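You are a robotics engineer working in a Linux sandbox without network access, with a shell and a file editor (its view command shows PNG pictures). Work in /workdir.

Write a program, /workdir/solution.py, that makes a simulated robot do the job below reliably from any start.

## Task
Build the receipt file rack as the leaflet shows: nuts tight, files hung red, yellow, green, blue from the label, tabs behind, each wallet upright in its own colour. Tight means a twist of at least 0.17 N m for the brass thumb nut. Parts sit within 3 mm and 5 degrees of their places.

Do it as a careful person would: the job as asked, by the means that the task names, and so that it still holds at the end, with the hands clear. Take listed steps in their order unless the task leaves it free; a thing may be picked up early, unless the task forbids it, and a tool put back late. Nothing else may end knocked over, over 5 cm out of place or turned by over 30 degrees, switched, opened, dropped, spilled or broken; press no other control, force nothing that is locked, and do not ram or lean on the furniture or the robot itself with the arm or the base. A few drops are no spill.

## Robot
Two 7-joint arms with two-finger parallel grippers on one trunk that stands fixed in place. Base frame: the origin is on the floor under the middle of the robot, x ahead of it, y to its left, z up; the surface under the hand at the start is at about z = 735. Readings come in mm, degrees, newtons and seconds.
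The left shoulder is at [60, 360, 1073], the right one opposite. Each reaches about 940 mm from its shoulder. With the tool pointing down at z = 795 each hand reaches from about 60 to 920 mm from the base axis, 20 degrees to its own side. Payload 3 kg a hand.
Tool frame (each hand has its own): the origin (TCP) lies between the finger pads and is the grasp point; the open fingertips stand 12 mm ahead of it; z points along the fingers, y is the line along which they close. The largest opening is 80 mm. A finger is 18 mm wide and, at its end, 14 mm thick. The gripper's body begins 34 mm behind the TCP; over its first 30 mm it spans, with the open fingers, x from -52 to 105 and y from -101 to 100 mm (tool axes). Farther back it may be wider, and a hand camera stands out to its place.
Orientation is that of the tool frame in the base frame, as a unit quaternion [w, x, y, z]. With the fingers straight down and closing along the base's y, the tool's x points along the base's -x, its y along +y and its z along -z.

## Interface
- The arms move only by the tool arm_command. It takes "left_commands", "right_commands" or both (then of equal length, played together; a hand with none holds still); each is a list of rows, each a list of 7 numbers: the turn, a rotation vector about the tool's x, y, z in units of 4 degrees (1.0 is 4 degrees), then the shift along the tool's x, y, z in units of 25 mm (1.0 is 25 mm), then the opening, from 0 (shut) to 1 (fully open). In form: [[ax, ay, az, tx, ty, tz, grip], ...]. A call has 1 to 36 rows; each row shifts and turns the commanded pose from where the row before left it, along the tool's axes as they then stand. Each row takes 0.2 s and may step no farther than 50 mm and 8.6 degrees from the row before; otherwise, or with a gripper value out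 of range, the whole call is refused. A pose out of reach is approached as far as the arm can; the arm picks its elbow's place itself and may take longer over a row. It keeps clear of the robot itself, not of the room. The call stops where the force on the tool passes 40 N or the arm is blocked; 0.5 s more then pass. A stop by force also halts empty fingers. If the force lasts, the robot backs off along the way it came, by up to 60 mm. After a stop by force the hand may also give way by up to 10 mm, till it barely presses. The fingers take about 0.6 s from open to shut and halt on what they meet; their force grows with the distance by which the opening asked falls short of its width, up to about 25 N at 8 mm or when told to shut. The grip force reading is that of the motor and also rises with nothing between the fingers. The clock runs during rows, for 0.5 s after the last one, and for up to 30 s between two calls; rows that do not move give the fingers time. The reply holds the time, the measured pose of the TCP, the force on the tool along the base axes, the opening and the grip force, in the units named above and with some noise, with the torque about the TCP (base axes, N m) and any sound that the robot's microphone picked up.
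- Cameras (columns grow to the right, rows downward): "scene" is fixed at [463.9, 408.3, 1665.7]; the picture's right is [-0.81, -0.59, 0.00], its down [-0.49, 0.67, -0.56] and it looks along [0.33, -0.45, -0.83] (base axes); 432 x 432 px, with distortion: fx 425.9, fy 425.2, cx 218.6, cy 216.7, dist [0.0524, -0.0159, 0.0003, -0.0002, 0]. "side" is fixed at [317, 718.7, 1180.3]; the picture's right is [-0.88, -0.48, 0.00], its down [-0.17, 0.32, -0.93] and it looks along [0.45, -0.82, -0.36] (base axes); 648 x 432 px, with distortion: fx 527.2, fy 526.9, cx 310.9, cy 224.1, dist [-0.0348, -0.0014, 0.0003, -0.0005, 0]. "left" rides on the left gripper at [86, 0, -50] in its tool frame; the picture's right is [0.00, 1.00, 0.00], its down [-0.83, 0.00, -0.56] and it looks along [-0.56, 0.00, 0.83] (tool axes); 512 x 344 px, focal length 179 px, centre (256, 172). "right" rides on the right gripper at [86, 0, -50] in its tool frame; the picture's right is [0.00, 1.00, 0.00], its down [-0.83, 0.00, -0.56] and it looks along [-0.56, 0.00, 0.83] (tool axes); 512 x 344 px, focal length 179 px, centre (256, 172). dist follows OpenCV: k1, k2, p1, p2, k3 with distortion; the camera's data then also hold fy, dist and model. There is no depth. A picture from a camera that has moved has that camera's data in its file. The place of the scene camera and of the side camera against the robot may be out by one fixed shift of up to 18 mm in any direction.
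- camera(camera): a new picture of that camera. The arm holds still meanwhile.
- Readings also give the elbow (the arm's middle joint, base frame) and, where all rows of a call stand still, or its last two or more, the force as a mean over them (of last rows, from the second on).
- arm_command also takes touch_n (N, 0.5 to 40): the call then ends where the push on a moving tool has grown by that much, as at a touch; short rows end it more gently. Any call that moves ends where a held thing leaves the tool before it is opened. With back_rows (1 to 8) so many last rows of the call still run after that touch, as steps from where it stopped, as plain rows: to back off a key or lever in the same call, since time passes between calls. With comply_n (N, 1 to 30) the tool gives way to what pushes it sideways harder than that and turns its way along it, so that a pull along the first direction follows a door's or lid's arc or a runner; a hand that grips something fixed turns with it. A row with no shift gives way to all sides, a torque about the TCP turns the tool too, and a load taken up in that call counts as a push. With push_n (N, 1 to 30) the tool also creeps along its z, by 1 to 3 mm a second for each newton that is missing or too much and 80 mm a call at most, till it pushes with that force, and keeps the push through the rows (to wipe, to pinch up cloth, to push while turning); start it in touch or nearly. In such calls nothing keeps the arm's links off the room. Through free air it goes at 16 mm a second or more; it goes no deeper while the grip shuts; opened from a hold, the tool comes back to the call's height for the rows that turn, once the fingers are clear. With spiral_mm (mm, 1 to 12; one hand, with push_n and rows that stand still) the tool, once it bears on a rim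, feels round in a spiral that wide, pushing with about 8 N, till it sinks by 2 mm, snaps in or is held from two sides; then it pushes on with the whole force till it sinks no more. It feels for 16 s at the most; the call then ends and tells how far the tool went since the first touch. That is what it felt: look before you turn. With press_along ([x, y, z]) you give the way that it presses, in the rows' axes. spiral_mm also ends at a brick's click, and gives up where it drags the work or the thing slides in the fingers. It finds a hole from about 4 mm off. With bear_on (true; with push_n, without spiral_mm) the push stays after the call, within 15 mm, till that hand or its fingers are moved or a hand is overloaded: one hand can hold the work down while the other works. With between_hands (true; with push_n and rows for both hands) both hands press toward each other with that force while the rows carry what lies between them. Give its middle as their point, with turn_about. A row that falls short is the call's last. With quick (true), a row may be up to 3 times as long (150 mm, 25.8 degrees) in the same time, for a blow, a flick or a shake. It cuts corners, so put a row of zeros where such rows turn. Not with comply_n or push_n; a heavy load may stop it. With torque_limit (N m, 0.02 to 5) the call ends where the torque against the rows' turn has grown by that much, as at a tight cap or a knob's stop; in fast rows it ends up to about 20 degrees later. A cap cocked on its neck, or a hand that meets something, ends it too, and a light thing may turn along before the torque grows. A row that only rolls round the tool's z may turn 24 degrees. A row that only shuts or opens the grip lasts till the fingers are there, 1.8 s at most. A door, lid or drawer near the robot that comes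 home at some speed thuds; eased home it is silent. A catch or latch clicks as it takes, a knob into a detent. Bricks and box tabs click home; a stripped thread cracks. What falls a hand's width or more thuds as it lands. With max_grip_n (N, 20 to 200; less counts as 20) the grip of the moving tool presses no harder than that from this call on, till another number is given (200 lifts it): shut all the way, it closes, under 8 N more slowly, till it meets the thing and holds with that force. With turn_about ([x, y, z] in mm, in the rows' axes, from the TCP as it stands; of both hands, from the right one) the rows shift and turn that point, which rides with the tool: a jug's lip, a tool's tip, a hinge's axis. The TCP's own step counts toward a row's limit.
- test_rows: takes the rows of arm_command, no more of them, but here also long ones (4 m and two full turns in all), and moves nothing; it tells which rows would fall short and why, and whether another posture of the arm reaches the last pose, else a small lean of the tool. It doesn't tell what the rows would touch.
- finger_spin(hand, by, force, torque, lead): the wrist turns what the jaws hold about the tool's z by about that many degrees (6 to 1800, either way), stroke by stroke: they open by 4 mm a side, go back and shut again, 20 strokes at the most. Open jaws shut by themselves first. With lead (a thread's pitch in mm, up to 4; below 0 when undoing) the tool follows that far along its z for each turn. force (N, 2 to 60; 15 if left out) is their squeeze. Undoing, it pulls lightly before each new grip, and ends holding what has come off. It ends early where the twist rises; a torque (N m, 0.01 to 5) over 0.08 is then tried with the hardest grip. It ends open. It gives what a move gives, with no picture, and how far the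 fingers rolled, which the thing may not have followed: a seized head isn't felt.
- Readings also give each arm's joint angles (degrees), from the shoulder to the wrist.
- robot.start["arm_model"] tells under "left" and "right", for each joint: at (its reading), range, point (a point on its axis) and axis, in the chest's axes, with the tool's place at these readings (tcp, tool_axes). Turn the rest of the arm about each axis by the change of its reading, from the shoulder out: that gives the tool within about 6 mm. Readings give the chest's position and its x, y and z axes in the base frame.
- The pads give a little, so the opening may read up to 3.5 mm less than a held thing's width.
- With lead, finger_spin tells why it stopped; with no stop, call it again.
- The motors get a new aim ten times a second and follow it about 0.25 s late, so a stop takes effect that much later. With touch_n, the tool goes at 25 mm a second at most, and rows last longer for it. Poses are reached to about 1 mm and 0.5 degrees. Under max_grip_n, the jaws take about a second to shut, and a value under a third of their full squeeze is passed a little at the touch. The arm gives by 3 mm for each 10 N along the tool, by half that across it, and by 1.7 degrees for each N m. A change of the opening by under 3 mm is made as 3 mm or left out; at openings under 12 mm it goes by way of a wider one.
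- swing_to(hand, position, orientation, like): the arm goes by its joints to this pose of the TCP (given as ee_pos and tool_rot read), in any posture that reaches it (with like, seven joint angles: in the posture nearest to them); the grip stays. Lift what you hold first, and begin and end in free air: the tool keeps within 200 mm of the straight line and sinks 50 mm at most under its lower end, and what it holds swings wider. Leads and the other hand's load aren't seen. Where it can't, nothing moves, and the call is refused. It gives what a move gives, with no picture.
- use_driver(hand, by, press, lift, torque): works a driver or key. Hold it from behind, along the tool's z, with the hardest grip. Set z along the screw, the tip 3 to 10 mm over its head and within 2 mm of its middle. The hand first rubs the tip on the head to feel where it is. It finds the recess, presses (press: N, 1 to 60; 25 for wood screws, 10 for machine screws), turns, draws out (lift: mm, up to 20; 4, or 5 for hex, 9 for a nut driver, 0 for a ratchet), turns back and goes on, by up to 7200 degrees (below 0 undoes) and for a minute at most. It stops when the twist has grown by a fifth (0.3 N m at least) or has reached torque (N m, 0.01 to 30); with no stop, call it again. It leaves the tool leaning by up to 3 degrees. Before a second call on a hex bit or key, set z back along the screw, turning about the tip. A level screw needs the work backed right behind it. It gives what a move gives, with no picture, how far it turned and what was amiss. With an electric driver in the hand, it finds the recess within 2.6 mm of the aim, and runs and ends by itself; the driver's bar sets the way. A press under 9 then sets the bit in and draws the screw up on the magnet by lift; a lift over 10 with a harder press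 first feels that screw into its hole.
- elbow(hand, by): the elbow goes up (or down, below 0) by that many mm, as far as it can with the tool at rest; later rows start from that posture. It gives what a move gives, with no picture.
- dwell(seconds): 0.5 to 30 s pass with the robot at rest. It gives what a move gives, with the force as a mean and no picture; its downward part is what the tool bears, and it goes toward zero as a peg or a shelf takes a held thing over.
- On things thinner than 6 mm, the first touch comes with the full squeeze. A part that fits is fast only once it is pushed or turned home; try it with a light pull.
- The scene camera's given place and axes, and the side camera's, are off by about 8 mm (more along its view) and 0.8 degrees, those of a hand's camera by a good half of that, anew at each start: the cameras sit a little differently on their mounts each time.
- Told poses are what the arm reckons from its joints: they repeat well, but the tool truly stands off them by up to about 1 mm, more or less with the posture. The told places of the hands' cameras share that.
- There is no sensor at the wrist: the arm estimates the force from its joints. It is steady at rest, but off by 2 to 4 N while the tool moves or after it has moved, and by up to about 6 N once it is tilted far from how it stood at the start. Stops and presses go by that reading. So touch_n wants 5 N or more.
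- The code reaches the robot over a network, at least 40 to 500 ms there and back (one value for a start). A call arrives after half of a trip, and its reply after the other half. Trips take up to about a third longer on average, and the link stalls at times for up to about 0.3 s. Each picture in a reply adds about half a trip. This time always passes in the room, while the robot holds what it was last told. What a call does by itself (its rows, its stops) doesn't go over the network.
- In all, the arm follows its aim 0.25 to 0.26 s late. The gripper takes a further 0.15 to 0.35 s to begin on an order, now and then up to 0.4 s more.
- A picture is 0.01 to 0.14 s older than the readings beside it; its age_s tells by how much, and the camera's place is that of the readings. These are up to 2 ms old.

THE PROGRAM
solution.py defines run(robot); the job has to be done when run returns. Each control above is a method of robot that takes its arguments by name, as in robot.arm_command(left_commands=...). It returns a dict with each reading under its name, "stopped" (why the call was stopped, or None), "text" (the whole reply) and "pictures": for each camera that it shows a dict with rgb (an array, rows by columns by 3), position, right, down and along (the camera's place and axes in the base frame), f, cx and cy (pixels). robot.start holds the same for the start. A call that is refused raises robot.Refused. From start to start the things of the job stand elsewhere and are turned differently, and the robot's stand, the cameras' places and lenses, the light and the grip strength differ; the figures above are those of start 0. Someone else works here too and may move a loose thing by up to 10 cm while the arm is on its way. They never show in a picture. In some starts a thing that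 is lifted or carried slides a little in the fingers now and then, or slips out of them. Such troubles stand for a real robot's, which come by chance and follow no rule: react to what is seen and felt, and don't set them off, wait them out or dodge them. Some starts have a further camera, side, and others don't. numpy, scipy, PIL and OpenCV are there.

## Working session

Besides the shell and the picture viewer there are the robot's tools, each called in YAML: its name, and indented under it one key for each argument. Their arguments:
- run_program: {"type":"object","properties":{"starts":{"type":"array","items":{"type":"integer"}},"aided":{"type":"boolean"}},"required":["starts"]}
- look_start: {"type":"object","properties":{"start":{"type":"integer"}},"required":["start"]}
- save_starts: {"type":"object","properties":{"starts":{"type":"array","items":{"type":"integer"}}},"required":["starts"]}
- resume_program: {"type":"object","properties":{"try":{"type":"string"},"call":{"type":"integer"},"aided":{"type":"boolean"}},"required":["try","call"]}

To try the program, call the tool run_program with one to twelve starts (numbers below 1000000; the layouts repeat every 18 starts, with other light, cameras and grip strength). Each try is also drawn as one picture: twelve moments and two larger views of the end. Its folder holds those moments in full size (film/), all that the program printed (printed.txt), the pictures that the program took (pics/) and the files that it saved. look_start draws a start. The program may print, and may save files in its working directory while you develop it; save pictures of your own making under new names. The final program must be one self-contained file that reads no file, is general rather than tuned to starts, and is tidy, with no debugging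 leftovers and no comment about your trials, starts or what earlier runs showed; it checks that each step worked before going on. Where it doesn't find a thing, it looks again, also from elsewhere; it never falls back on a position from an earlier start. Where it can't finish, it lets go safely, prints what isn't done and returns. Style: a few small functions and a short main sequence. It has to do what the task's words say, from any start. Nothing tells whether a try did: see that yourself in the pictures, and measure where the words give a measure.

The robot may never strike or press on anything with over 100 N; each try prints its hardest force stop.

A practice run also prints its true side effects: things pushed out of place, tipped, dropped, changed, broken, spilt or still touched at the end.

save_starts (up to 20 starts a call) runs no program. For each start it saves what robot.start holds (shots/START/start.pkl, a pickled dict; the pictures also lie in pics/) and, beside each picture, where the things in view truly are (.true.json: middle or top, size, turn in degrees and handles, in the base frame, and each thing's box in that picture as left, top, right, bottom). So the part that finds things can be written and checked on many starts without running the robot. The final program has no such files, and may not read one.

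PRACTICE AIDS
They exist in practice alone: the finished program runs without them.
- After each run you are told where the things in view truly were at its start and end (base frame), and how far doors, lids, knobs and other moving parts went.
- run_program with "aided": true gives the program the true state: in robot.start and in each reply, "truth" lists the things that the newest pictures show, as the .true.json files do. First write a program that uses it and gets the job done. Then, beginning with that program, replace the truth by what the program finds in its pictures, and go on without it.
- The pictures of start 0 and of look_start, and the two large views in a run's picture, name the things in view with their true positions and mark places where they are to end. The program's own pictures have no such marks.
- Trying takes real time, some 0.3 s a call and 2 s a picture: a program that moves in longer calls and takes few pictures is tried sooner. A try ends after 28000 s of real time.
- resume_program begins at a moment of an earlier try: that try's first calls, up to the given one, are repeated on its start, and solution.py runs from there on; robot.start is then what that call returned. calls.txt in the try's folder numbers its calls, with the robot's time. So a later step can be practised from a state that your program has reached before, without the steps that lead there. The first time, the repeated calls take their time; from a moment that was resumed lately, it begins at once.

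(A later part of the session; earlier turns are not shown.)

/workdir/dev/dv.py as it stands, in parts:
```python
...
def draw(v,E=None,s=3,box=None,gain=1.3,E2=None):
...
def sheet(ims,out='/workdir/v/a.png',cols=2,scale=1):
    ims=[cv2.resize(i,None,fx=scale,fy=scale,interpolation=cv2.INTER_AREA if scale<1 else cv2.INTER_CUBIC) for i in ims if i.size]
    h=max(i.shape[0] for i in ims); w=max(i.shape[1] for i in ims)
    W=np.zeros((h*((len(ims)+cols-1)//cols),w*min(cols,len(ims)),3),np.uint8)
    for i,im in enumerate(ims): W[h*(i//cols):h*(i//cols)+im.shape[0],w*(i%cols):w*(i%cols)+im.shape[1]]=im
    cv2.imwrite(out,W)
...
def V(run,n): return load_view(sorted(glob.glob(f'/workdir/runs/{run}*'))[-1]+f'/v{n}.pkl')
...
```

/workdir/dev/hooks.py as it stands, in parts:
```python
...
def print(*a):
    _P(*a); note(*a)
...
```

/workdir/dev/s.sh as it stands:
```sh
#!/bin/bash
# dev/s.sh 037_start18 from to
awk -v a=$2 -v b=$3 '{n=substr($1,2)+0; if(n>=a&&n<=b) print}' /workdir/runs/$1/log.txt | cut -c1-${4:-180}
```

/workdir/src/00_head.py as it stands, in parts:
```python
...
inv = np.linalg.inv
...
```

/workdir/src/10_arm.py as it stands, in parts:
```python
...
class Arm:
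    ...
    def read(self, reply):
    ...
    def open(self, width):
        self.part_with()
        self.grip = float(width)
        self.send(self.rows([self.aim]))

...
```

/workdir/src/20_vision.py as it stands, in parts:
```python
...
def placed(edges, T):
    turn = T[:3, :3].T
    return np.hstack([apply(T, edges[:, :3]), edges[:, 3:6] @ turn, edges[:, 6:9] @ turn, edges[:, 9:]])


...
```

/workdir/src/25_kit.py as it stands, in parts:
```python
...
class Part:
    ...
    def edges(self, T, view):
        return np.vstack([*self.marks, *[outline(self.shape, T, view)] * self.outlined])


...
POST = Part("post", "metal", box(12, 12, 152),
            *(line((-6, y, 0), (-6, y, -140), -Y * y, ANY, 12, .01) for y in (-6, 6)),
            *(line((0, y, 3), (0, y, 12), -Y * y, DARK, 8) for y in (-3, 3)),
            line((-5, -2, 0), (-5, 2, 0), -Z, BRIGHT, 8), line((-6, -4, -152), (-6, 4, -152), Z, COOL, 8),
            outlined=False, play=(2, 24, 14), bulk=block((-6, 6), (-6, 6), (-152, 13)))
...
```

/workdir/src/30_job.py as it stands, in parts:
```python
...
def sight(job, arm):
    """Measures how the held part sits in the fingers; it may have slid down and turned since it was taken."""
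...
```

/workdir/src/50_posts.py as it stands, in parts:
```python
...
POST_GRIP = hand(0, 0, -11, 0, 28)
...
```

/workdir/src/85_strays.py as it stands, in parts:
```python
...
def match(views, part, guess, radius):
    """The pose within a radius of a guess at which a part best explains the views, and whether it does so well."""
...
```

```bash
cd /workdir; for s in 57 48; do echo "#### $s"; grep -n "checkpoint 4" runs/042_start$s/log.txt; awk '/checkpoint 4 /{f=1} f{print; n++} n>48{exit}' runs/042_start$s/log.txt | cut -c1-200; done
```

```text
#### 57
41:[137] == checkpoint 4 call 137 t 169.9
[137] == checkpoint 4 call 137 t 169.9
[141] post 141 [-0.1  -0.33 -0.11  0.04] 0.83
[149] sight post 149 [-0.03 -0.54  0.13  0.03  0.08  0.15] 0.86
[149] base 149 [772.3   11.44 765.99   0.21] 1.0
[152]   r 9 touch_n=5 at [689.92 117.85 893.23] err [-0.01  0.25  0.41] [-0.  -0.   0.2] f [ 0.4 -0.2  0.2] t [-0.12  0.09 -0.01] w 11.9 
[153]   r 4 push_n=15 at [690.82 118.45 890.83] err [ 0.89  0.85 -1.99] [ 0.1 -0.2  0.1] f [-0.8 -1.6 14.1] t [-0.32  0.22 -0.07] w 11.9 
[153] post rest -0.03
[158] swing right [ 0.32 -0.65  0.23] 0.28 [1.1, -19.6, 0.3, 144.4, 0.2, 55.4, 1.1]
[162] post 162 [1.97 0.94 0.17 0.02] 0.92
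[170] sight post 170 [ 0.36 -0.39  1.52  0.02 -2.08 -0.34] 0.85
[170] base 170 [772.04  11.9  765.98   0.  ] 1.0
[172]   l 9 touch_n=5 at [854.   117.7  906.04] err [-0.12 -0.65 14.59] [-0.1 -0.1 -0.1] f [-0.5  1.4 -0.4] t [-0.04 -0.09  0.01] w 11.9 row 5 (left hand): TOUCH; the commanded pose now lies on the
[173]   l 4 push_n=10 spiral_mm=3 at [854.5  115.2  904.74] err [ 0.38 -3.15 -1.3 ] [ 0.3 -0.8 -1. ] f [2.  1.4 5.7] t [ 0.12 -0.03 -0.1 ] w 11.9 
[173]    TEXT the left tool went since the first touch: [0.6, -2.3, -1.4]
[174]   l 4 push_n=15 at [854.3  114.7  904.54] err [ 0.18 -3.65 -0.2 ] [ 0.3 -0.8 -0.1] f [ 1.5  2.7 14. ] t [ 0.35  0.1  -0.05] w 11.9 
[174] post rest 15.07
[178] sight post 178 [ 0.47  0.22  0.86  0.02 -1.96  0.26] 0.78
[178] base 178 [772.19  12.03 765.98   0.03] 1.0
[180]   l 9 touch_n=5 at [853.6  118.2  904.54] err [-0.61 -0.07 14.  ] [ 0.1 -0.  -0.1] f [ 2.4  0.9 -1.2] t [0.04 0.04 0.04] w 11.9 row 6 (left hand): TOUCH; the commanded pose now lies on the
[181]   l 4 push_n=10 spiral_mm=3 at [853.8  115.5  903.14] err [-0.36 -2.75 -1.4 ] [ 0.3 -0.9 -0.5] f [4.2 3.2 4.4] t [-0.01  0.11 -0.09] w 11.9 
[181]    TEXT the left tool went since the first touch: [0.2, -2.5, -1.4]
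[182]   l 4 push_n=15 at [854.1  114.9  903.04] err [-0.06 -3.35 -0.1 ] [ 0.4 -0.7 -0. ] f [ 0.8  4.9 13.8] t [ 0.    0.28 -0.16] w 11.9 
[182] post rest 14.45
[186] sight post 186 [ 4.44  0.01  2.25 -0.01 -3.95 -0.13] 0.83
[186] base 186 [772.29  11.69 765.97   0.04] 1.0
[189]   l 9 touch_n=5 at [850.9  117.3  903.24] err [-0.03 -0.68 15.14] [-0.2  0.   0. ] f [ 0.8  1.7 -1. ] t [-0.04 -0.26 -0.14] w 11.9 row 5 (left hand): TOUCH; the commanded pose now lies on the
[190]   l 4 push_n=10 spiral_mm=3 at [851.7  115.   901.64] err [ 0.75 -3.   -1.6 ] [ 0.3 -0.6  0.4] f [0.3 2.6 5.7] t [ 0.22 -0.09 -0.14] w 11.9 
[190]    TEXT the left tool went since the first touch: [0.8, -2.3, -1.4]
[191]   l 4 push_n=15 at [851.6  114.3  901.64] err [ 0.65 -3.7   0.  ] [ 0.2 -0.7 -0.2] f [-0.6  3.5 14.4] t [ 0.26  0.27 -0.19] w 11.9 
[191] post rest 15.57
[193] the far left post: a post does not go into its socket
[193]   where plant_post:936 <- set_post:946 <- attempt:1562
[193] REPORT left [852. 117. 927.  -0.  36.   0.] 11.9
[193] REPORT right [ 480. -351. 1040.    0.   -0.    0.] False
[194] TRUTH [([854.0, 119.0, 874.0], -90.0, 5), ([775.0, -168.0, 826.0], -90.0, 0), ([830.0, -168.0, 826.0], -90.0, 0), ([885.0, -168.0, 826.0], -90.0, 0)]
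[195]   l 62 touch_n=5.0 at [851.5  116.7  901.54] err [ -0.02  -0.44 157.52] [ 0.1 -0.1  0. ] f [2.2 1.  0.9] t [ 0.17  0.14 -0.01] w 11.9 row 11 (left hand): TOUCH; the commanded pose now lies on th
[199] swing left [-0.3   0.2  -0.06] 0.26 [-0.1, -20.1, 1.4, 144.9, 0.6, 55.0, 0.9]
[209] match post [203, 206, 209] [775.3  117.53 774.84  89.95   0.93  91.34] 0.84 0.67 0.75
[218] match post [212, 215, 218, 203, 206, 209] [ 775.79  117.3   777.92  -64.81   88.48 -114.94] 0.92 0.83 0.96
[218] boss [np.float64(0.23), np.float64(0.23), np.float64(0.59), np.float64(0.59)] [ 851.72  117.64  771.07    0.25   89.36 -180.  ]
[218] hunted post [699.73 116.97 772.77   0.25  89.36   0.  ] 89.36
[218] the far left post: the post lies where the hands cannot take it
[218]   where transfer:1452 <- recover:1513 <- attempt:1561
[218] REPORT left [794. 130. 869.   0.  -0.   0.] False
[218] REPORT right [ 480. -350. 1040.    0.   -0.    0.] False
[219] TRUTH [([770.0, 119.0, 772.0], -90.0, 90), ([775.0, -168.0, 826.0], -90.0, 0), ([830.0, -168.0, 826.0], -90.0, 0), ([885.0, -168.0, 826.0], -90.0, 0)]
[222] swing left [ 0.3  -1.3  -0.06] 0.34 [0.5, -20.0, 1.0, 144.8, 0.6, 55.1, 0.9]
[233] match post [227, 230, 233] [776.06 117.68 777.78   4.02  85.89  -3.96] 0.98 0.98 0.78
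[242] match post [236, 239, 242, 227, 230, 233] [775.96 117.42 778.07 -37.49  89.22  37.72] 0.98 0.98 0.99
#### 48
52:[161] == checkpoint 4 call 161 t 208.1
[161] == checkpoint 4 call 161 t 208.1
[165] post 165 [ 0.44 -0.2  -0.13 -0.02] 0.87
[172] sight post 172 [ 0.03 -0.11  0.51  0.03  0.11  0.08] 0.89
[172] base 172 [773.25 -38.36 766.02   0.03] 0.94
[174]   r 9 touch_n=5 at [691.3   67.52 892.44] err [ 0.22 -0.13 -0.08] [ 0.  -0.1  0.3] f [0.4 0.2 0.6] t [0.   0.08 0.07] w 11.7 
[175]   r 4 push_n=15 at [691.5   67.72 890.84] err [ 0.42  0.07 -1.68] [ 0.1 -0.1  0.3] f [-2.  -0.6 13.3] t [-0.21  0.37 -0.16] w 11.7 
[175] post rest 0.34
[180] swing right [ 0.   -0.18 -0.26] 0.26 [0.4, -20.1, 1.1, 144.9, 0.6, 55.1, 1.2]
[184] post 184 [ 0.1   0.77 -0.09 -0.03] 0.73
[192] sight post 192 [ 2.78  0.13  1.09 -0.   -2.7   0.  ] 0.91
[192] base 192 [773.02 -37.63 766.02  -0.2 ] 1.0
[195]   l 9 touch_n=5 at [853.8   67.9  906.29] err [ 0.59 -0.09 14.49] [ 0.1 -0.3 -0. ] f [ 0.1  1.4 -2.8] t [-0.03 -0.03 -0.06] w 11.7 row 5 (left hand): TOUCH; the commanded pose now lies on the
[196]   l 4 push_n=10 spiral_mm=3 at [853.7   65.   905.59] err [ 0.47 -3.   -0.7 ] [ 0.5 -0.8 -0.1] f [-0.3  3.5  5. ] t [ 0.13 -0.49 -0.25] w 11.7 
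[196]    TEXT the left tool went since the first touch: [0.1, -2.5, -0.5]
[197]   l 4 push_n=15 at [853.6   64.5  905.49] err [ 0.37 -3.5  -0.1 ] [ 0.5 -0.8  0.3] f [-3.3  3.9 14.7] t [ 0.42 -0.18 -0.3 ] w 11.7 
[197] post rest 15.68
[201] sight post 201 [ 4.07  0.02  1.04 -0.   -3.72  0.01] 0.85
[201] base 201 [772.98 -37.37 766.02  -0.22] 1.0
[203]   l 9 touch_n=5 at [849.8   68.4  905.49] err [-0.23  0.23 15.11] [-0.2  0.3  0. ] f [-0.4  0.3 -3.7] t [ 0.05 -0.31 -0.06] w 11.7 row 5 (left hand): TOUCH; the commanded pose now lies on the
[204]   l 4 push_n=10 spiral_mm=3 at [851.9   70.2  904.99] err [ 1.92  2.03 -0.5 ] [-0.4  0.4  0.3] f [-1.3  0.7  5.8] t [-0.08 -0.15 -0.14] w 11.7 
[204]    TEXT the left tool went since the first touch: [2.3, 2.0, -0.3]
[205]   l 4 push_n=15 at [852.4   69.7  904.89] err [ 2.42  1.53 -0.1 ] [-0.3 -0.  -0.3] f [-2.3  1.5 14. ] t [-0.09  0.06 -0.2 ] w 11.7 
[205] post rest 16.5
[209] sight post 209 [ 0.59  0.47  0.32 -0.   -2.64 -0.54] 0.75
[209] base 209 [772.97 -37.38 766.02  -0.19] 1.0
[212]   l 9 touch_n=5 at [849.7   68.6  905.29] err [-0.3   0.73 15.46] [-0.   0.   0.1] f [-0.3  3.4 -3.3] t [-0.13 -0.17 -0.25] w 11.7 row 5 (left hand): TOUCH; the commanded pose now lies on the
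[213]   l 4 push_n=10 spiral_mm=3 at [851.1   66.8  904.69] err [ 1.17 -1.11 -0.6 ] [0.4 0.  0.3] f [-0.7  3.6  5.3] t [ 0.05  0.03 -0.19] w 11.7 
[213]    TEXT the left tool went since the first touch: [1.8, -1.7, -0.5]
[214]   l 4 push_n=15 at [850.7   65.9  904.59] err [ 0.77 -2.01 -0.1 ] [ 0.3 -0.4  0.3] f [-2.9  4.6 13.7] t [-0.05 -0.14 -0.18] w 11.7 
[214] post rest 16.79
[216] the far left post: a post does not go into its socket
[216]   where plant_post:936 <- set_post:946 <- attempt:1562
[216] REPORT left [850.  68. 928.  -0.  37.   1.] 11.7
[216] REPORT right [ 480. -350. 1040.   -0.    0.    0.] False
[217] TRUTH [([852.0, 69.0, 871.0], -90.0, 4), ([775.0, -218.0, 826.0], -90.0, 0), ([830.0, -218.0, 826.0], -90.0, 0), ([885.0, -218.0, 826.0], -90.0, 0)]
[218]   l 62 touch_n=5.0 at [849.8   67.3  904.59] err [  0.01  -1.11 160.63] [ 0.  0. -0.] f [-0.4  2.5 -2.7] t [ 0.04 -0.19 -0.23] w 11.7 row 11 (left hand): TOUCH; the commanded pose now lies on th
[222] swing left [-0.2  -0.1   0.49] 0.26 [0.7, -20.1, 0.7, 144.8, 0.1, 55.1, 1.3]
[232] match post [226, 229, 232] [780.13  68.22 773.98 -90.14   4.06 -90.4 ] 0.86 0.71 0.85
[241] match post [235, 238, 241, 226, 229, 232] [780.67  68.1  777.54  34.91  89.64 145.18] 0.92 0.83 0.97
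[241] boss [np.float64(0.22), np.float64(0.22), np.float64(0.39), np.float64(0.39)] [ 856.64   68.21  771.15    0.08   89.7  -180.  ]
[241] hunted post [704.64  67.98 771.93   0.08  89.7    0.  ] 89.7
[241] the far left post: the post lies where the hands cannot take it
[241]   where transfer:1452 <- recover:1513 <- attempt:1561
[241] REPORT left [800.  81. 869.  -0.  -0.  -0.] False
[241] REPORT right [ 480. -350. 1039.   -0.    0.    0.] False
[242] TRUTH [([774.0, 69.0, 772.0], -90.0, 90), ([775.0, -218.0, 826.0], -90.0, 0), ([830.0, -218.0, 826.0], -90.0, 0), ([885.0, -218.0, 826.0], -90.0, 0)]
[245] swing left [-0.1  -0.5  -0.31] 0.26 [-0.1, -19.9, 1.5, 144.7, 0.4, 55.1, 1.0]
[255] match post [249, 252, 255] [781.42  67.91 777.71  -8.31  85.32   8.3 ] 0.98 0.98 0.72
[265] match post [258, 261, 265, 249, 252, 255] [780.97  68.26 778.13 -48.67  88.77  48.89] 0.94 0.93 0.97
```

```bash
cd /workdir && cat dev/t_sight.py dev/env.py; grep "sight post" runs/042_*/log.txt | sed 's/runs.//; s/log.txt//' | cut -c1-120; grep "post rest" runs/042_*/log.txt | awk '{printf "%s ", $NF}'
```

```text
import sys,re
exec(open('/workdir/dev/env.py').read())
name=sys.argv[1]; rows=[]
def note(*a): out.append(a)
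for d in sorted(sum((glob.glob(f'/workdir/runs/{r}*') for r in sys.argv[2:]),[])):
    L=open(d+'/log.txt').read().split('\n'); prev=-99
    for i,l in enumerate(L):
        m=re.match(r'\[\d+\] sight (.*?) (\d+) \[(.*)\] (.*)',l)
        if not m or name not in m[1]: continue
        n=int(m[2]); again=n-prev<13 and name in('post','rail','weight'); prev=n
        if again: continue
        v=load_view(f'{d}/v{n}.pkl')
        c=m[1].split()[0]
        part,grip={'post':(POST,POST_GRIP),'rail':(RAIL,RAIL_GRIP),'nut':(NUT,nut_grip()),'weight':(WEIGHT,WEIGHT_GRIP)}.get(name) or ((FILES[c],hand(-15,-14 if c=='red' else 14,-3,0,10)) if name=='file' else (WALLETS[c],WALLET_GRIP))
        class A: pass
        arm=A(); arm.look=lambda:v; arm.part=part; v.blocks=[]; arm.tool=v.tool; arm.load=inv(grip); out=[]
        try: sight(arm,arm)
        except Trouble: pass
        new=out[0][3]; old=vec(*m[3].split()); tz=np.nan
        for l2,l3 in zip(L[i:i+12],L[i+1:i+13]):
            if ' rest ' in l3:
                tz={'post':891,'rail':908}[name]-float(re.search(r'at \[(.*?)\]',l2)[1].split()[2]); break
        rows.append(np.r_[new,out[0][4],new[2]-tz,old[2]-tz])
        if np.abs(new-old).max()>1.5 or np.abs(new).max()>2.5 or out[0][4]<.65: print(d[-11:],n,m[1],'new',new.round(1),round(out[0][4],2),'old',old.round(1),m[4],'z true',round(tz,1))
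rows=np.array(rows); print(len(rows),'median',np.nanmedian(rows,0),'mad',np.nanmedian(np.abs(rows-np.nanmedian(rows,0)),0)*1.5)
import glob as _g
for _f in sorted(_g.glob('/workdir/src/*.py'))+['/workdir/dev/dv.py']:
    exec(compile(open(_f).read(),_f,'exec'))
042_start46/:[150] sight post 150 [-0.02  0.37  0.14  0.01  0.07 -0.24] 0.87
042_start46/:[171] sight post 171 [-0.03  0.43  0.11 -0.03 -0.05 -0.3 ] 0.91
042_start46/:[192] sight post 192 [-0.09  0.29  0.41  0.02 -1.14 -0.23] 0.86
042_start46/:[211] sight post 211 [-0.04  0.09  0.54  0.01 -1.42 -0.09] 0.82
042_start46/:[231] sight post 231 [ 0.21 -0.41  3.04 -0.01 -1.34  0.13] 0.72
042_start47/:[145] sight post 145 [-0.02 -0.01 -0.12 -0.01  0.48  0.13] 0.84
042_start47/:[166] sight post 166 [ 0.23  0.05  0.28 -0.   -1.31  0.17] 0.93
042_start47/:[187] sight post 187 [ 0.01 -0.05  0.75 -0.   -0.89  0.02] 0.89
042_start47/:[207] sight post 207 [ 0.3   0.63 -0.06  0.01 -1.8  -0.37] 0.83
042_start47/:[228] sight post 228 [ 1.35  0.05 -0.88 -0.01 -1.99 -0.3 ] 0.81
042_start48/:[172] sight post 172 [ 0.03 -0.11  0.51  0.03  0.11  0.08] 0.89
042_start48/:[192] sight post 192 [ 2.78  0.13  1.09 -0.   -2.7   0.  ] 0.91
042_start48/:[201] sight post 201 [ 4.07  0.02  1.04 -0.   -3.72  0.01] 0.85
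042_start48/:[209] sight post 209 [ 0.59  0.47  0.32 -0.   -2.64 -0.54] 0.75
042_start51/:[133] sight post 133 [ 4.07 -0.66  1.72  0.01 -2.82 -0.  ] 0.91
042_start53/:[142] sight post 142 [-0.03 -0.32  0.39 -0.03  0.24  0.34] 0.87
042_start53/:[161] sight post 161 [-0.01  0.76  0.42 -0.03  0.08 -0.19] 0.99
042_start53/:[182] sight post 182 [-0.04 -0.44  0.24 -0.01 -1.03  0.33] 0.93
042_start53/:[201] sight post 201 [-0.04 -0.15  0.26  0.02 -0.81 -0.2 ] 0.89
042_start53/:[219] sight post 219 [-0.08  0.13  0.38 -0.   -0.87 -0.09] 0.84
042_start54/:[131] sight post 131 [-0.01  0.18 -0.69  0.03 -0.21 -0.11] 0.89
042_start54/:[151] sight post 151 [-0.01 -0.54  0.61 -0.04 -0.15 -0.06] 0.91
042_start54/:[172] sight post 172 [-0.07 -0.07  1.22  0.   -1.11  0.02] 0.99
042_start54/:[192] sight post 192 [-0.1   0.18  0.66  0.01 -1.4  -0.32] 0.84
042_start56/:[159] sight post 159 [-0.05  0.28  1.23  0.03  0.07 -0.41] 0.93
042_start56/:[180] sight post 180 [ 0.01  1.79  0.44 -0.05 -0.5  -0.18] 0.86
042_start56/:[201] sight post 201 [-0.07  0.36 -0.71  0.01 -0.77 -0.13] 0.87
042_start56/:[220] sight post 220 [ 3.88  0.14 -0.87  0.   -3.2   0.04] 0.94
042_start56/:[239] sight post 239 [-1.43 -0.03  1.91  0.04 -1.5  -0.22] 0.85
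042_start57/:[149] sight post 149 [-0.03 -0.54  0.13  0.03  0.08  0.15] 0.86
042_start57/:[170] sight post 170 [ 0.36 -0.39  1.52  0.02 -2.08 -0.34] 0.85
042_start57/:[178] sight post 178 [ 0.47  0.22  0.86  0.02 -1.96  0.26] 0.78
042_start57/:[186] sight post 186 [ 4.44  0.01  2.25 -0.01 -3.95 -0.13] 0.83
042_start58/:[165] sight post 165 [-0.06 -0.06 -0.34  0.01 -0.22 -0.15] 0.93
042_start58/:[186] sight post 186 [-0.03  1.27  0.69  0.   -0.42 -0.38] 0.95
042_start58/:[208] sight post 208 [-0.11  0.2  -0.8   0.   -1.35 -0.14] 0.91
042_start58/:[228] sight post 228 [-0.06 -0.3  -0.19 -0.   -0.66 -0.05] 0.89
042_start58/:[247] sight post 247 [ 0.33 -0.18 -0.58  0.01 -1.9   0.02] 0.94
042_start62/:[136] sight post 136 [-0.06 -0.34 -0.08  0.01 -0.15 -0.1 ] 0.86
042_start62/:[156] sight post 156 [ 0.03  0.54  0.35  0.01 -0.75 -0.36] 0.8
042_start62/:[180] sight post 180 [-0.11  0.02  0.57  0.   -0.68 -0.21] 0.87
042_start62/:[199] sight post 199 [ 4.12 -0.52  0.43  0.   -2.83 -0.02] 0.89
042_start62/:[219] sight post 219 [-0.02 -0.18 -0.82  0.02 -0.96 -0.1 ] 0.86
-0.23 0.17 0.52 0.05 0.36 -0.2 0.16 -0.11 -0.32 -0.21 0.34 15.68 16.5 16.79 1.31 -0.05 -0.18 0.29 0.31 0.04 -0.76 0.16 -0.06 0.18 0.25 0.17 -0.2 -1.36 0.88 -0.03 15.07 14.45 15.57 -0.21 -0.21 0.51 0.02 -0.25 0.27 -0.59 0.52 1.16 0.22 
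```

```bash
cd /workdir && cat > /tmp/a.py <<'E'
exec(open('/workdir/dev/env.py').read())
ims=[]
for run,n in (('042_start48',192),('042_start57',170),('042_start51',133),('042_start56',220)):
    v=V(run,n)
    class A: pass
    arm=A(); arm.look=lambda:v; arm.part=POST; arm.tool=v.tool; arm.load=inv(POST_GRIP)
    T0=arm.tool@arm.load
    sight(arm,arm); v.blocks=[]
    T=arm.tool@arm.load
    im=draw(v,placed(POST.edges(T,v),T),s=4,box=22,E2=placed(POST.edges(T0,v),T0)); ims.append(im)
    ims.append(draw(v,placed(POST.edges(T,v),T)[:1],s=4)[:0]) if 0 else None
sheet(ims,cols=4)
E
python3 /tmp/a.py
```

```text
sight post 192 [ 2.78  0.12  1.09 -0.   -2.7   0.  ] 0.91
sight post 170 [ 0.36 -0.39  1.52  0.02 -2.08 -0.34] 0.87
sight post 133 [ 4.07 -0.66  1.72  0.01 -2.82 -0.  ] 0.91
sight post 220 [ 3.88  0.14 -0.87  0.   -3.2   0.04] 0.96
```

View /workdir/v/a.png

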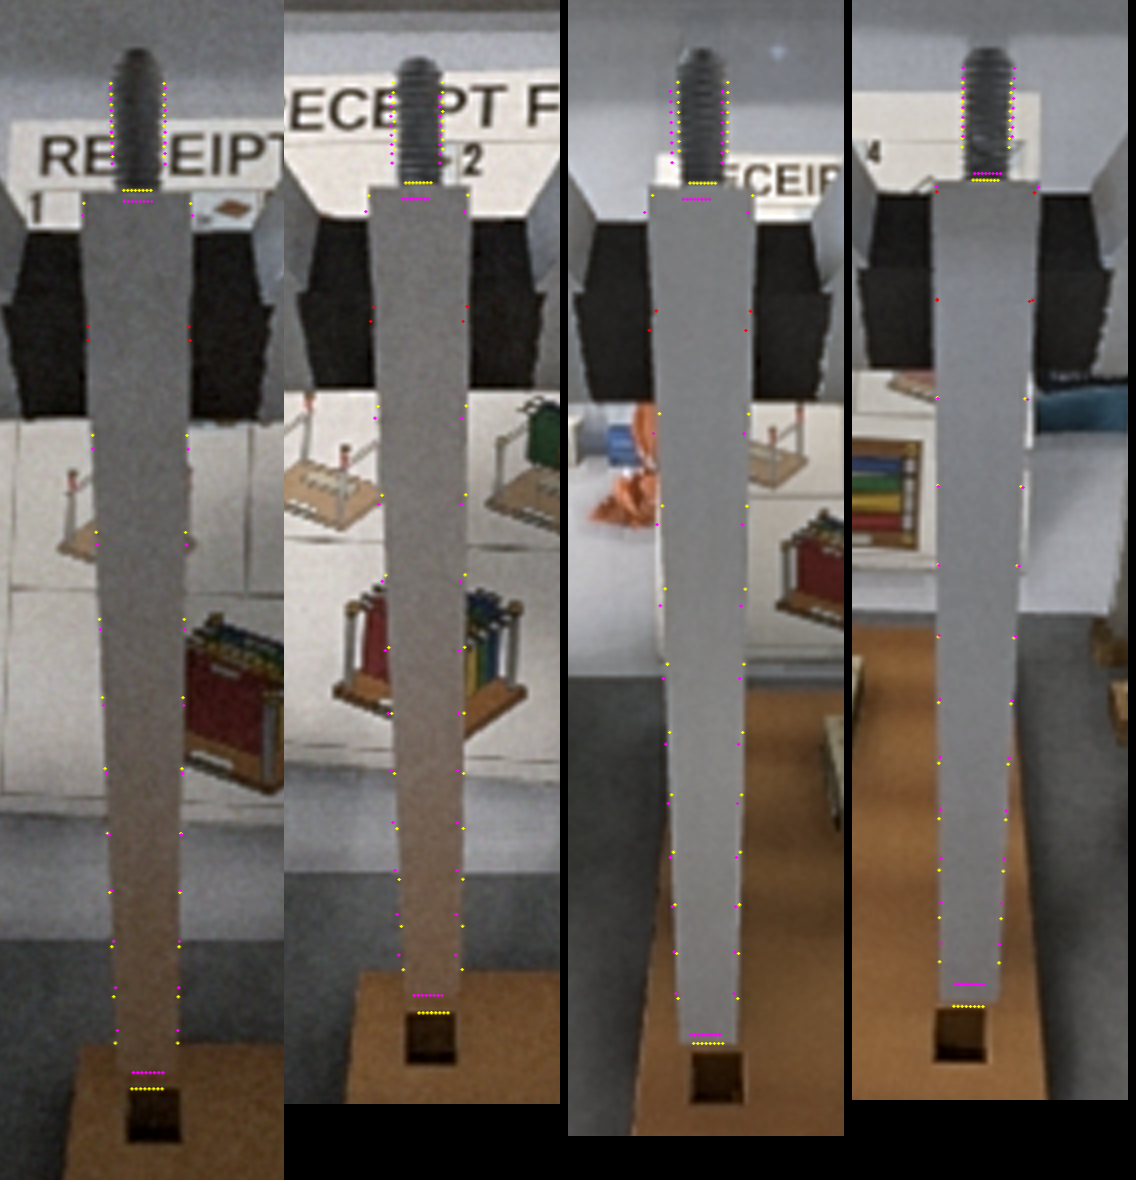

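```bash
cd /workdir && grep -n -A32 "^def plant_post" /tmp/src_039/*.py | cut -d- -f3- | head -50; grep -n -A8 "^POST = " /tmp/src_039/*.py | cut -d- -f3-; grep -n -A22 "^def sight" /tmp/src_039/*.py| cut -d- -f3-; for r in 036 037 038 039 040 041; do echo $r; grep -h "post rest" runs/${r}_*/log.txt | awk '{printf "%s ", $NF}'; echo; done
```

```text
/tmp/src_039/50_posts.py:27:def plant_post(job, arm, socket):
    def above(height):
        return holding_at(arm, job.base @ pose(*socket + (0, 0, 152 + height)))

    arm.move(above(25), above(8), step=30)
    for _ in range(3):
        find_base(job, sight(arm), 2)
        arm.move(above(3), within=1)
        if arm.feel(above(-14), 5, 2):
            arm.press(arm.aim, 10, spiral_mm=3)
        arm.press(arm.aim, 15)
        rest = arm.tool[2, 3] - above(-16)[2, 3]
        note("post rest", rest)  #dev
        if abs(rest) < 2.5:
            arm.open(34)
            arm.glide(moved(arm.aim, (-10, 0, 55)))
            return
        arm.move(above(8))
    raise Trouble("a post does not go into its socket")


def set_post(job, index, socket):
    """The far left socket is out of the right arm's reach, so its post goes by way of the near one."""
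    arm = job.use(job.right)
    take_post(arm, job.kit @ pose(55 * index - 80, -182, POST_TOP - 6))
    plant_post(job, arm, NEAR_LEFT if socket is FAR_LEFT else socket)
    if socket is FAR_LEFT:
        arm = job.use(job.left)
        take_post(arm, job.base @ pose(*NEAR_LEFT + (0, 0, POST_TOP)))
        plant_post(job, arm, socket)
    job.fitted.append((POST, pose(*socket + (0, 0, POST_TOP))))


/tmp/src_039/30_job.py:31:POST = Part("post", "metal", box(12, 12, 152),
            *(line((-6, y, 0), (-6, y, -140), -Y * y, ANY, 14, .01) for y in (-6, 6)),
            *(line((0, y, 3), (0, y, 12), -Y * y, DARK, 3) for y in (-3, 3)),
            line((-5, -2, 0), (-5, 2, 0), -Z, BRIGHT, 8), line((-6, -4, -152), (-6, 4, -152), Z, COOL, 8),
            outlined=False, play=(2, 24, 14))
RAIL = Part("rail", "metal", box(188, 14, 6), rectangle((0, 0, 0), 94, 7, ANY, 10, .06),
            *(circle((x, 0, 0), 3.9, DARK) for x in (-82, 82)), outlined=False, play=(7, 8, 4))


/tmp/src_039/30_job.py:104:def sight(arm):
    """Measures how the held part sits in the fingers; it may have slid down and turned since it was taken."""
    def refined(T, spans, slack=1.):
        edges = part.edges(T, view)
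        x, share = fit([view], lambda x, _: placed(edges, T @ pivot @ pose(*x) @ inv(pivot)),
                       (along / 4, 1, slack * min(down, 10) / 3, .3, slack * pitch / 4, 1), spans)
        return share + .06 * (slack < 1), T @ pivot @ pose(*x) @ inv(pivot)

    view, part, T, pivot = arm.look(), arm.part, arm.tool @ arm.load, pose(*at(inv(arm.load)))
    along, down, pitch = part.play
    found, _ = search(view, part, T @ pose(z=-down / 3), [(along, 1), FIX, (down * .8, 1), FIX, (pitch, 1)], pivot)
    share, T = max(refined(T, (3, 2, 2), .2), refined(T, (10, 6, 3, 2)), refined(T, (4, 3, 2)),
                   refined(found, (3, 2, 2)), key=lambda fit: fit[0])
    note("sight", part.name, view.call, six(inv(arm.tool @ arm.load) @ T), share)  #dev
    if share < .4:
        raise Trouble(f"the {part.name} cannot be made out in the fingers")
    arm.load = inv(arm.tool) @ T
    view.blocks.append((part.shape, T))
    return view


def probe(arm, point, pitch=15.):
    """Lowers the shut fingertips on a point and tells by how much the surface lies higher."""
036
0.09 0.18 2.73 1.62 0.07 15.06 -0.14 0.91 -0.17 0.86 1.54 0.25 -0.21 0.18 -0.48 1.05 -0.23 -0.16 0.11 -0.11 -0.05 -0.0 -0.35 0.11 
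037
-0.29 -0.31 2.15 -0.42 -0.15 -0.24 -0.13 0.03 0.14 -0.05 -0.24 -0.02 -0.48 0.26 7.16 -8.26 -0.58 0.19 -0.6 -1.29 -0.07 -0.39 -0.22 -0.66 -0.55 -0.34 -0.1 -0.18 0.52 -0.06 0.12 4.24 4.07 2.64 -1.08 14.31 -0.31 0.16 0.01 -0.01 -0.22 14.41 -0.07 -0.27 -0.27 0.07 -0.02 0.45 0.12 0.5 
038

039

040
0.01 -0.48 -0.06 -0.03 -0.32 0.11 0.68 0.43 0.66 -0.02 -1.15 0.98 0.4 0.59 0.15 0.6 0.51 
041
17.01 14.48 12.49 4.05 -0.1 -0.03 0.13 1.68 -0.06 17.66 18.09 0.45 0.34 0.29 0.35 0.25 -0.09 0.01 -1.27 0.41 
```

```bash
cd /workdir && for s in 54 51; do echo "#### $s"; grep -B12 -A22 "LOST post" runs/042_start$s/log.txt | cut -c1-190; done
```

```text
#### 54
[175]   r 9 touch_n=5 at [691.38  17.1  892.71] err [0.08 0.1  0.97] [-0.   0.1  0.3] f [ 1.  -0.1  0.7] t [0.11 0.28 0.06] w 11.8 
[176]   r 4 push_n=15 at [692.08  17.4  889.71] err [ 0.78  0.4  -2.03] [0.1 0.  0.4] f [-0.3 -0.1 12.6] t [-0.2   0.33  0.07] w 11.7 
[176] post rest -0.06
[179] == checkpoint 6 call 179 t 279.4
[184] post 184 [ 3.77  0.37  0.58 -0.11] 0.69
[192] sight post 192 [-0.1   0.18  0.66  0.01 -1.4  -0.32] 0.84
[192] base 192 [772.24 -88.32 765.98   0.2 ] 0.86
[195]   r 9 touch_n=5 at [ 691.18 -194.5   891.31] err [ 0.19  0.21 -1.05] [ 0.2 -0.1 -0.1] f [1.9 0.7 1.8] t [-0.03  0.27  0.15] w 11.7 
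[196]   r 4 push_n=15 at [ 691.98 -194.3   890.51] err [ 0.99  0.41 -1.85] [ 0.2 -0.2 -0.1] f [ 0.8 -0.1 13.9] t [-0.13  0.5   0.08] w 11.7 
[196] post rest 0.18
[199] == checkpoint 7 call 199 t 307.9
[204] post 204 [ 3.59 -0.51  0.59  0.1 ] 0.71
[208] LOST post [ 889.78 -267.97  943.01    0.08    0.02   -0.14] 0.0 after 3.1 [ 0.2  0.8 47.8]
[208]   r 1  at [ 889.78 -268.    932.01] err [0.21 0.56 0.03] [-0.1 -0.1 -0. ] f [1.2 0.6 0.4] t [-0.16  0.22 -0.13] w 0.0 row 1 (right hand): the held thing left the tool; the comman
[208] the far right post: the post slipped out of the fingers
[208]   where send:167 <- _logged:1665 <- glide:180 <- take_post:915 <- set_post:945 <- attempt:1562
[208] REPORT left [ 480.  350. 1041.   -0.    0.   -0.] False
[208] REPORT right [ 890. -268.  932.    0.   28.   -0.] False
[209] TRUTH [([854.0, 18.0, 832.0], -90.0, 0), ([690.0, 17.0, 832.0], -89.0, 0), ([690.0, -194.0, 832.0], -90.0, 0), ([802.0, -309.0, 750.0], 172.0, 90)]
[213] swing right [ 0.68  0.1  -0.39] 0.0 [0.7, -19.8, 0.7, 144.6, 0.3, 55.2, 1.2]
[222] match post [216, 219, 222] [ 808.79 -309.72  751.07 -141.53   89.69  149.46] 0.85 0.59 0.88
[223]   r 8  at [ 830.18 -299.7   891.11] err [ 1.35 -2.5  45.05] [-2.6 -0.3 -0.8] f [-1.1 -0.2  5.7] t [-0.36  0.06 -0.05] w 80.0 row 8 (right hand): the force on the tool passed its limit 
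[223] the far right post: the right hand met something on its way
[223]   where glide:181 <- move:189 <- survey:1286 <- hunt:1344 <- recover:1504 <- attempt:1561
[223] REPORT left [ 480.  350. 1041.   -0.    0.   -0.] False
[223] REPORT right [ 830. -300.  891.   -1.    0.   -3.] False
[224] TRUTH [([854.0, 18.0, 832.0], -90.0, 0), ([690.0, 17.0, 832.0], -89.0, 0), ([690.0, -194.0, 832.0], -90.0, 0), ([802.0, -309.0, 750.0], 165.0, 90)]
[229] swing right [ 0.68  0.4  -0.09] 0.16 [2.4, -19.9, -0.8, 144.6, -0.5, 55.2, 1.9]
[238] match post [232, 235, 238] [ 808.73 -308.47  753.92  -69.19   85.37   76.55] 0.74 0.67 0.59
[247] match post [241, 244, 247, 232, 235, 238] [ 808.35 -309.35  756.07   25.53   89.13  -18.1 ] 0.57 0.56 0.75
[247] boss [np.float64(0.43), np.float64(0.43), np.float64(0.16), np.float64(0.16)] [ 732.91 -319.19  751.17    7.43   89.17    0.  ]
[247] hunted post [ 732.91 -319.19  751.17    7.43   89.17    0.  ] 89.17
[247] the far right post: the post lies where the hands cannot take it
[247]   where transfer:1452 <- recover:1513 <- attempt:1561
[247] REPORT left [ 480.  350. 1041.   -0.    0.   -0.] False
#### 51
[114]   r 10 touch_n=8 at [799.95   2.6  784.03] err [ 1.4  -0.62  0.22] [ 0.1 -0.6  0. ] f [ 4.2  1.2 -2.8] t [-0.21  0.25  0.34] w 49.9 
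[120]   r 12 touch_n=5 at [797.15  12.8  794.33] err [ 0.52 -0.29  8.93] [ 0.1 -0.3 -0.3] f [-0.4  1.6  1.4] t [-0.25  0.17  0.06] w 0.0 row 10 (right hand): TOUCH; the commanded pose now li
[120] weight high -0.04
[122] == checkpoint 4 call 122 t 153.1
[126] post 126 [ 2.47  0.51  0.4  -0.14] 0.87
[133] sight post 133 [ 4.07 -0.66  1.72  0.01 -2.82 -0.  ] 0.91
[133] base 133 [772.07  10.9  766.02  -0.2 ] 1.0
[135]   r 9 touch_n=5 at [687.15 118.1  890.93] err [ 0.14  0.21 -0.24] [ 0.2 -0.  -0.1] f [0.3 2.3 3.1] t [-0.43  0.23  0.13] w 11.7 
[136]   r 4 push_n=15 at [687.45 118.9  890.43] err [ 0.44  1.01 -0.74] [-0.  -0.  -0.2] f [-1.2  0.5 13.9] t [-0.59  0.37  0.14] w 11.7 
[136] post rest 1.31
[141] swing right [-0.25 -0.1   0.13] 0.11 [0.8, -19.9, 0.5, 144.6, 0.3, 55.4, 1.0]
[145] post 145 [ 1.34  0.85  0.09 -0.04] 0.88
[150] LOST post [853.8  116.61 942.93  -0.36   0.02  -0.03] 4.2 after 4.2 [162.5  -1.   41.3]
[150] the far left post: the post slipped out of the fingers
[150]   where send:167 <- _logged:1665 <- glide:180 <- move:189 <- plant_post:922 <- set_post:946 <- attempt:1562
[150] REPORT left [854. 117. 932.  -0.  28.  -0.] False
[150] REPORT right [ 480. -350. 1040.    0.   -0.    0.] False
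[151] TRUTH [([848.0, 117.0, 848.0], -93.0, 12), ([775.0, -168.0, 826.0], -90.0, 0), ([830.0, -168.0, 826.0], -90.0, 0), ([885.0, -168.0, 826.0], -90.0, 0)]
[154] swing left [-0.1   0.   -0.07] 0.26 [0.6, -20.1, 0.8, 144.8, 0.3, 55.1, 1.1]
[164] match post [158, 161, 164] [ 880.28  108.72  773.62 -115.36    1.32   65.07] 0.86 0.75 0.55
[173] match post [167, 170, 173, 158, 161, 164] [881.01 107.98 775.49   5.34  66.53 -28.09] 0.83 0.62 0.9
[173] boss [np.float64(0.27), np.float64(0.27), np.float64(0.29), np.float64(0.29)] [814.53 138.77 796.57 -24.86  69.43  -0.  ]
[173] hunted post [ 943.66   78.95  743.17  155.14  -69.43 -180.  ] 110.57
[173] the far left post: the post lies where the hands cannot take it
[173]   where transfer:1452 <- recover:1513 <- attempt:1561
[173] REPORT left [875. 122. 867.   0.  15.  -0.] False
[173] REPORT right [ 480. -350. 1040.    0.   -0.    0.] False
[174] TRUTH [([883.0, 108.0, 768.0], -112.0, 111), ([775.0, -168.0, 826.0], -90.0, 0), ([830.0, -168.0, 826.0], -90.0, 0), ([885.0, -168.0, 826.0], -90.0, 0)]
[177] swing left [-0.5   0.1   0.03] 0.36 [0.6, -20.1, 0.8, 144.7, 0.2, 55.3, 1.5]
[187] match post [181, 184, 187] [877.43 109.65 772.07 132.62 -66.11 158.66] 0.88 0.76 0.61
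[197] match post [191, 194, 197, 181, 184, 187] [880.57 108.81 775.14   5.42  66.43 151.92] 0.82 0.61 0.9
[197] boss [np.float64(0.32), np.float64(0.32), np.float64(0.2), np.float64(0.2)] [943.22  79.89 742.71 -24.78  69.34 180.  ]
[197] hunted post [ 943.22   79.89  742.71  155.22  -69.34 -180.  ] 110.66
[197] the far left post: the post lies where the hands cannot take it
[197]   where transfer:1452 <- recover:1513 <- attempt:1561
```

```bash
cd /workdir && ls runs | awk -F_ '{print $1}' | uniq -c | awk '{printf "%s:%s ",$2,$1}'; echo; for f in runs/0*/log.txt; do awk -v f=$f '/INJECT/{inj=NR} /LOST|slipped/{ if(!(inj&&NR-inj<5) && NR-last>3) print f, substr($0,1,150); last=NR}' $f; done | sed 's/runs.//; s/.log.txt//; s/  */ /g'
```

```text
002:1 003:1 004:1 005:1 006:1 007:2 008:1 009:1 010:1 011:1 012:2 013:2 014:1 015:1 016:1 017:1 018:1 019:1 020:1 021:1 022:1 023:1 024:1 025:1 026:1 027:1 028:1 029:1 030:1 031:1 032:1 033:1 034:1 035:1 036:6 037:10 038:1 039:10 040:6 041:8 042:10 
017_start3 raise Dropped("the part slipped out of the fingers")
018_start3 raise Dropped("the part slipped out of the fingers")
035_start3 [657] red file: the part slipped out of the fingers
036_start1 [243] nut 1: the part slipped out of the fingers
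036_start1 [792] yellow wallet: the part slipped out of the fingers
036_start2 [142] post 2: the part slipped out of the fingers
037_start25 [352] LOST nut [670.59 171.11 960.63 -13.16 -0.24 0.07] 0.0 after 4.0 [ 40.59 -93.59 200.5 ]
037_start27 [865] LOST red wallet [ 810.44 -282.14 1041.32 0.29 0.02 0.15] 0.0 after 3.3 [ 64.8 0.33 162.03]
039_start42 [196] LOST red wallet [ 810.13 -283.11 900.21 -0.29 0.17 0.21] 0.0 after 1.3 [ 0. 0.2 19.9]
041_start3 [477] LOST post [ 623.53 -235.48 849.52 82.98 -89.25 -6.85] 0.0 after 1.7 [ 0.3 -0.4 99.6]
041_start6 [291] LOST post [ 677.21 -225.52 888.73 47.54 -46.42 0.1 ] 0.0 after 4.2 [ 31.9 22.2 110.4]
041_start6 [391] LOST post [ 622.24 -234.61 849.35 93.73 -89.12 3.87] 0.0 after 1.6 [ 0.7 -0.3 98.6]
041_start8 [106] LOST weight [ 604.12 -160.61 804. -11.36 0.02 -0.13] 0.0 after 3.2 [-20.6 127.4 30.5]
042_start48 [114] LOST weight [ 611.85 -326.09 805.3 -88.94 -0.32 -0.04] 39.8 after 1.6 [ 0.4 0.2 31.3]
042_start51 [150] LOST post [853.8 116.61 942.93 -0.36 0.02 -0.03] 4.2 after 4.2 [162.5 -1. 41.3]
042_start54 [208] LOST post [ 889.78 -267.97 943.01 0.08 0.02 -0.14] 0.0 after 3.1 [ 0.2 0.8 47.8]
042_start58 [841] LOST red wallet [ 810.36 -333.18 993.26 -0.07 0.02 0.14] 0.0 after 3.5 [ -0.6 -0.3 113.1]
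```

```bash
cd /workdir && grep -H "\] sight " runs/03[0-9]*/log.txt runs/04*/log.txt | python3 -c "
import sys,re
from collections import Counter
c=Counter()
for l in sys.stdin:
    m=re.match(r'runs/(.*?)/log.txt:\[\d+\] sight (.*?) (\d+) \[(.*)\] (.*)',l)
    if not m: continue
    x=[float(v) for v in m[4].split()]; k=m[2].split()[-1]; c[k]+=1
    if len(x)==6 and (x[2]<-2.5 or abs(x[4])>4.5): print(m[1],m[2],m[3],x,m[5])
print(c)"; dev/s.sh 037_start22 165 200
```

```text
030_start3 blue file 546 [2.28, 0.74, -4.34, 0.05, -4.78, 0.22] 0.58 0.66
030_start3 blue file 550 [9.75, 0.23, 6.57, 0.05, 9.05, -0.38] 0.63 0.57
031_start3 green file 582 [-0.19, -1.32, -3.14, 0.11, -0.03, -0.26] 0.8
033_start3 blue file 547 [-1.23, 0.86, -4.59, 0.09, -1.25, 0.16] 0.84
033_start3 green file 582 [2.05, -1.37, -2.73, 0.09, 0.07, -0.19] 0.78
035_start3 blue file 547 [-0.26, -1.11, -2.67, 0.09, -0.03, -0.28] 0.79
035_start3 yellow file 622 [-0.38, -1.7, -3.49, 0.03, 0.01, -0.61] 0.86
035_start3 yellow wallet 767 [-0.35, -0.39, -6.72, 0.06, -4.8, 0.01] 0.84
036_start1 weight 71 [0.9, -0.63, -7.41, 0.13, -3.44, 0.67] 0.86
036_start1 blue file 577 [0.63, -2.32, -3.16, 0.15, 0.13, 0.06] 0.86
036_start1 green wallet 766 [-0.37, 0.04, -3.7, 0.01, -3.71, 0.04] 0.84
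036_start1 red wallet 840 [0.75, 0.39, -4.41, -0.05, -3.08, 0.17] 0.82
036_start8 weight 71 [-0.7, -1.06, -3.8, -0.11, -1.36, -0.39] 0.82
037_start18 blue file 538 [0.2, -1.33, -2.71, -0.19, -0.78, 1.08] 0.88
037_start18 yellow file 658 [1.42, -1.31, -2.62, -0.15, -0.85, 0.81] 0.86
037_start22 weight 79 [1.41, -0.32, -4.32, 0.04, -3.56, -0.38] 0.88
037_start22 post 189 [-1.02, -0.24, 8.29, 0.0, 10.79, 0.13] 0.62
037_start22 post 197 [3.99, 0.46, 8.28, -0.01, 11.76, 0.53] 0.39
037_start25 weight 71 [2.17, 0.62, -6.27, -0.33, -3.04, -0.41] 0.85
037_start27 blue file 632 [0.01, -1.74, -8.9, 0.07, -1.79, 0.19] 0.92
037_start28 post 191 [9.89, -0.15, -2.24, -0.0, -6.25, -0.25] 0.28
040_start4 post 202 [-1.5, 0.73, -6.15, 0.01, 0.84, -0.49] 0.9
040_start4 post 280 [-1.91, 0.9, -3.8, 0.01, 2.03, -0.12] 0.83
041_start17 post 736 [1.28, 1.4, -8.5, 0.01, 1.45, -0.39] 0.93
041_start17 post 758 [4.31, 1.2, -14.17, -0.01, -4.68, -0.37] 0.87
041_start3 post 551 [2.33, -0.02, -6.31, -0.01, 0.67, 0.09] 0.89
041_start4 post 177 [0.83, 0.29, -6.39, -0.0, 0.71, 0.2] 0.85
041_start8 post 169 [-1.08, -0.09, -17.06, 0.01, -0.16, -0.97] 0.9
042_start46 green wallet 766 [3.14, -0.85, -2.56, 0.01, -1.35, 0.49] 0.82
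042_start48 weight 149 [1.11, -1.51, -5.22, 0.29, -1.95, -0.43] 0.79
042_start58 yellow file 701 [-0.29, -1.82, -3.98, -0.23, -0.32, 1.0] 0.86
Counter({'post': 156, 'file': 52, 'weight': 51, 'nut': 45, 'rail': 38, 'wallet': 34})
[167] == checkpoint 6 call 167 t 217.4
[172] post 172 [-0.25  0.14 -0.03 -0.02] 0.95
[180] sight post 180 [10.84 -1.37  3.53  0.01 -2.72 -0.57] 0.64
[180] base 180 [771.91 -40.51 766.03   0.09] 1.0
[183]   r 9 touch_n=5 at [ 844.21 -145.56  900.68] err [ 0.25 -0.68 11.68] [-0.4 -0.1  0.2] f [1.2 2.7 1.1] t [-0.04  0.    0.03] w 10.9 row 6 (right hand): TOUCH; the commanded po
[184]   r 4 push_n=10 spiral_mm=3 at [ 843.51 -145.76  894.88] err [-0.45 -0.9  -5.8 ] [-0.  -0.2  1.7] f [0.1 2.5 0.4] t [-0.23 -0.07 -0.08] w 10.9 row 4 (right hand): it sank and
[184]    TEXT the right tool went since the first touch: [-0.6, -0.4, -5.7]
[185]   r 4 push_n=15 at [ 844.21 -144.36  894.18] err [ 0.7  1.4 -0.7] [-0.  -0.6  0.1] f [-4.8  1.6 14.3] t [-0.24  0.02 -0.08] w 10.9 
[185] post rest 7.16
[189] sight post 189 [-1.02 -0.24  8.29  0.   10.79  0.13] 0.62
[189] base 189 [771.91 -40.28 766.03  -0.07] 1.0
[192]   r 9 touch_n=5 at [ 840.21 -144.96  897.68] err [-0.29 -0.34 14.85] [-0.2  0.  -0.4] f [-0.5  1.7  0.9] t [-0.11 -0.18  0.12] w 10.9 row 3 (right hand): TOUCH; the commanded
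[193]   r 4 push_n=10 spiral_mm=3 at [ 843.11 -139.96  885.18] err [  2.62   4.69 -12.5 ] [-0.3 -0.1 -0. ] f [0.3 1.6 0.5] t [-0.13 -0.09  0.02] w 10.9 row 4 (right hand): it sank 
[193]    TEXT the right tool went since the first touch: [2.9, 5.1, -12.6]
[194]   r 4 push_n=15 at [ 843.91 -139.76  872.58] err [  0.8   0.2 -12.6] [-0.  -0.1 -0. ] f [0.3 2.  1.4] t [-0.17 -0.28  0.22] w 10.9 
[194] post rest -8.26
[197] sight post 197 [ 3.99  0.46  8.28 -0.01 11.76  0.53] 0.39
[197] post 4: the post cannot be made out in the fingers
[197]   where sight:561 <- plant_post:753 <- set_post:772 <- <lambda>:1095 <- attempt:1108
[199] REPORT view left 199 [ 480.  350. 1040.   -0.   -0.   -0.]
```

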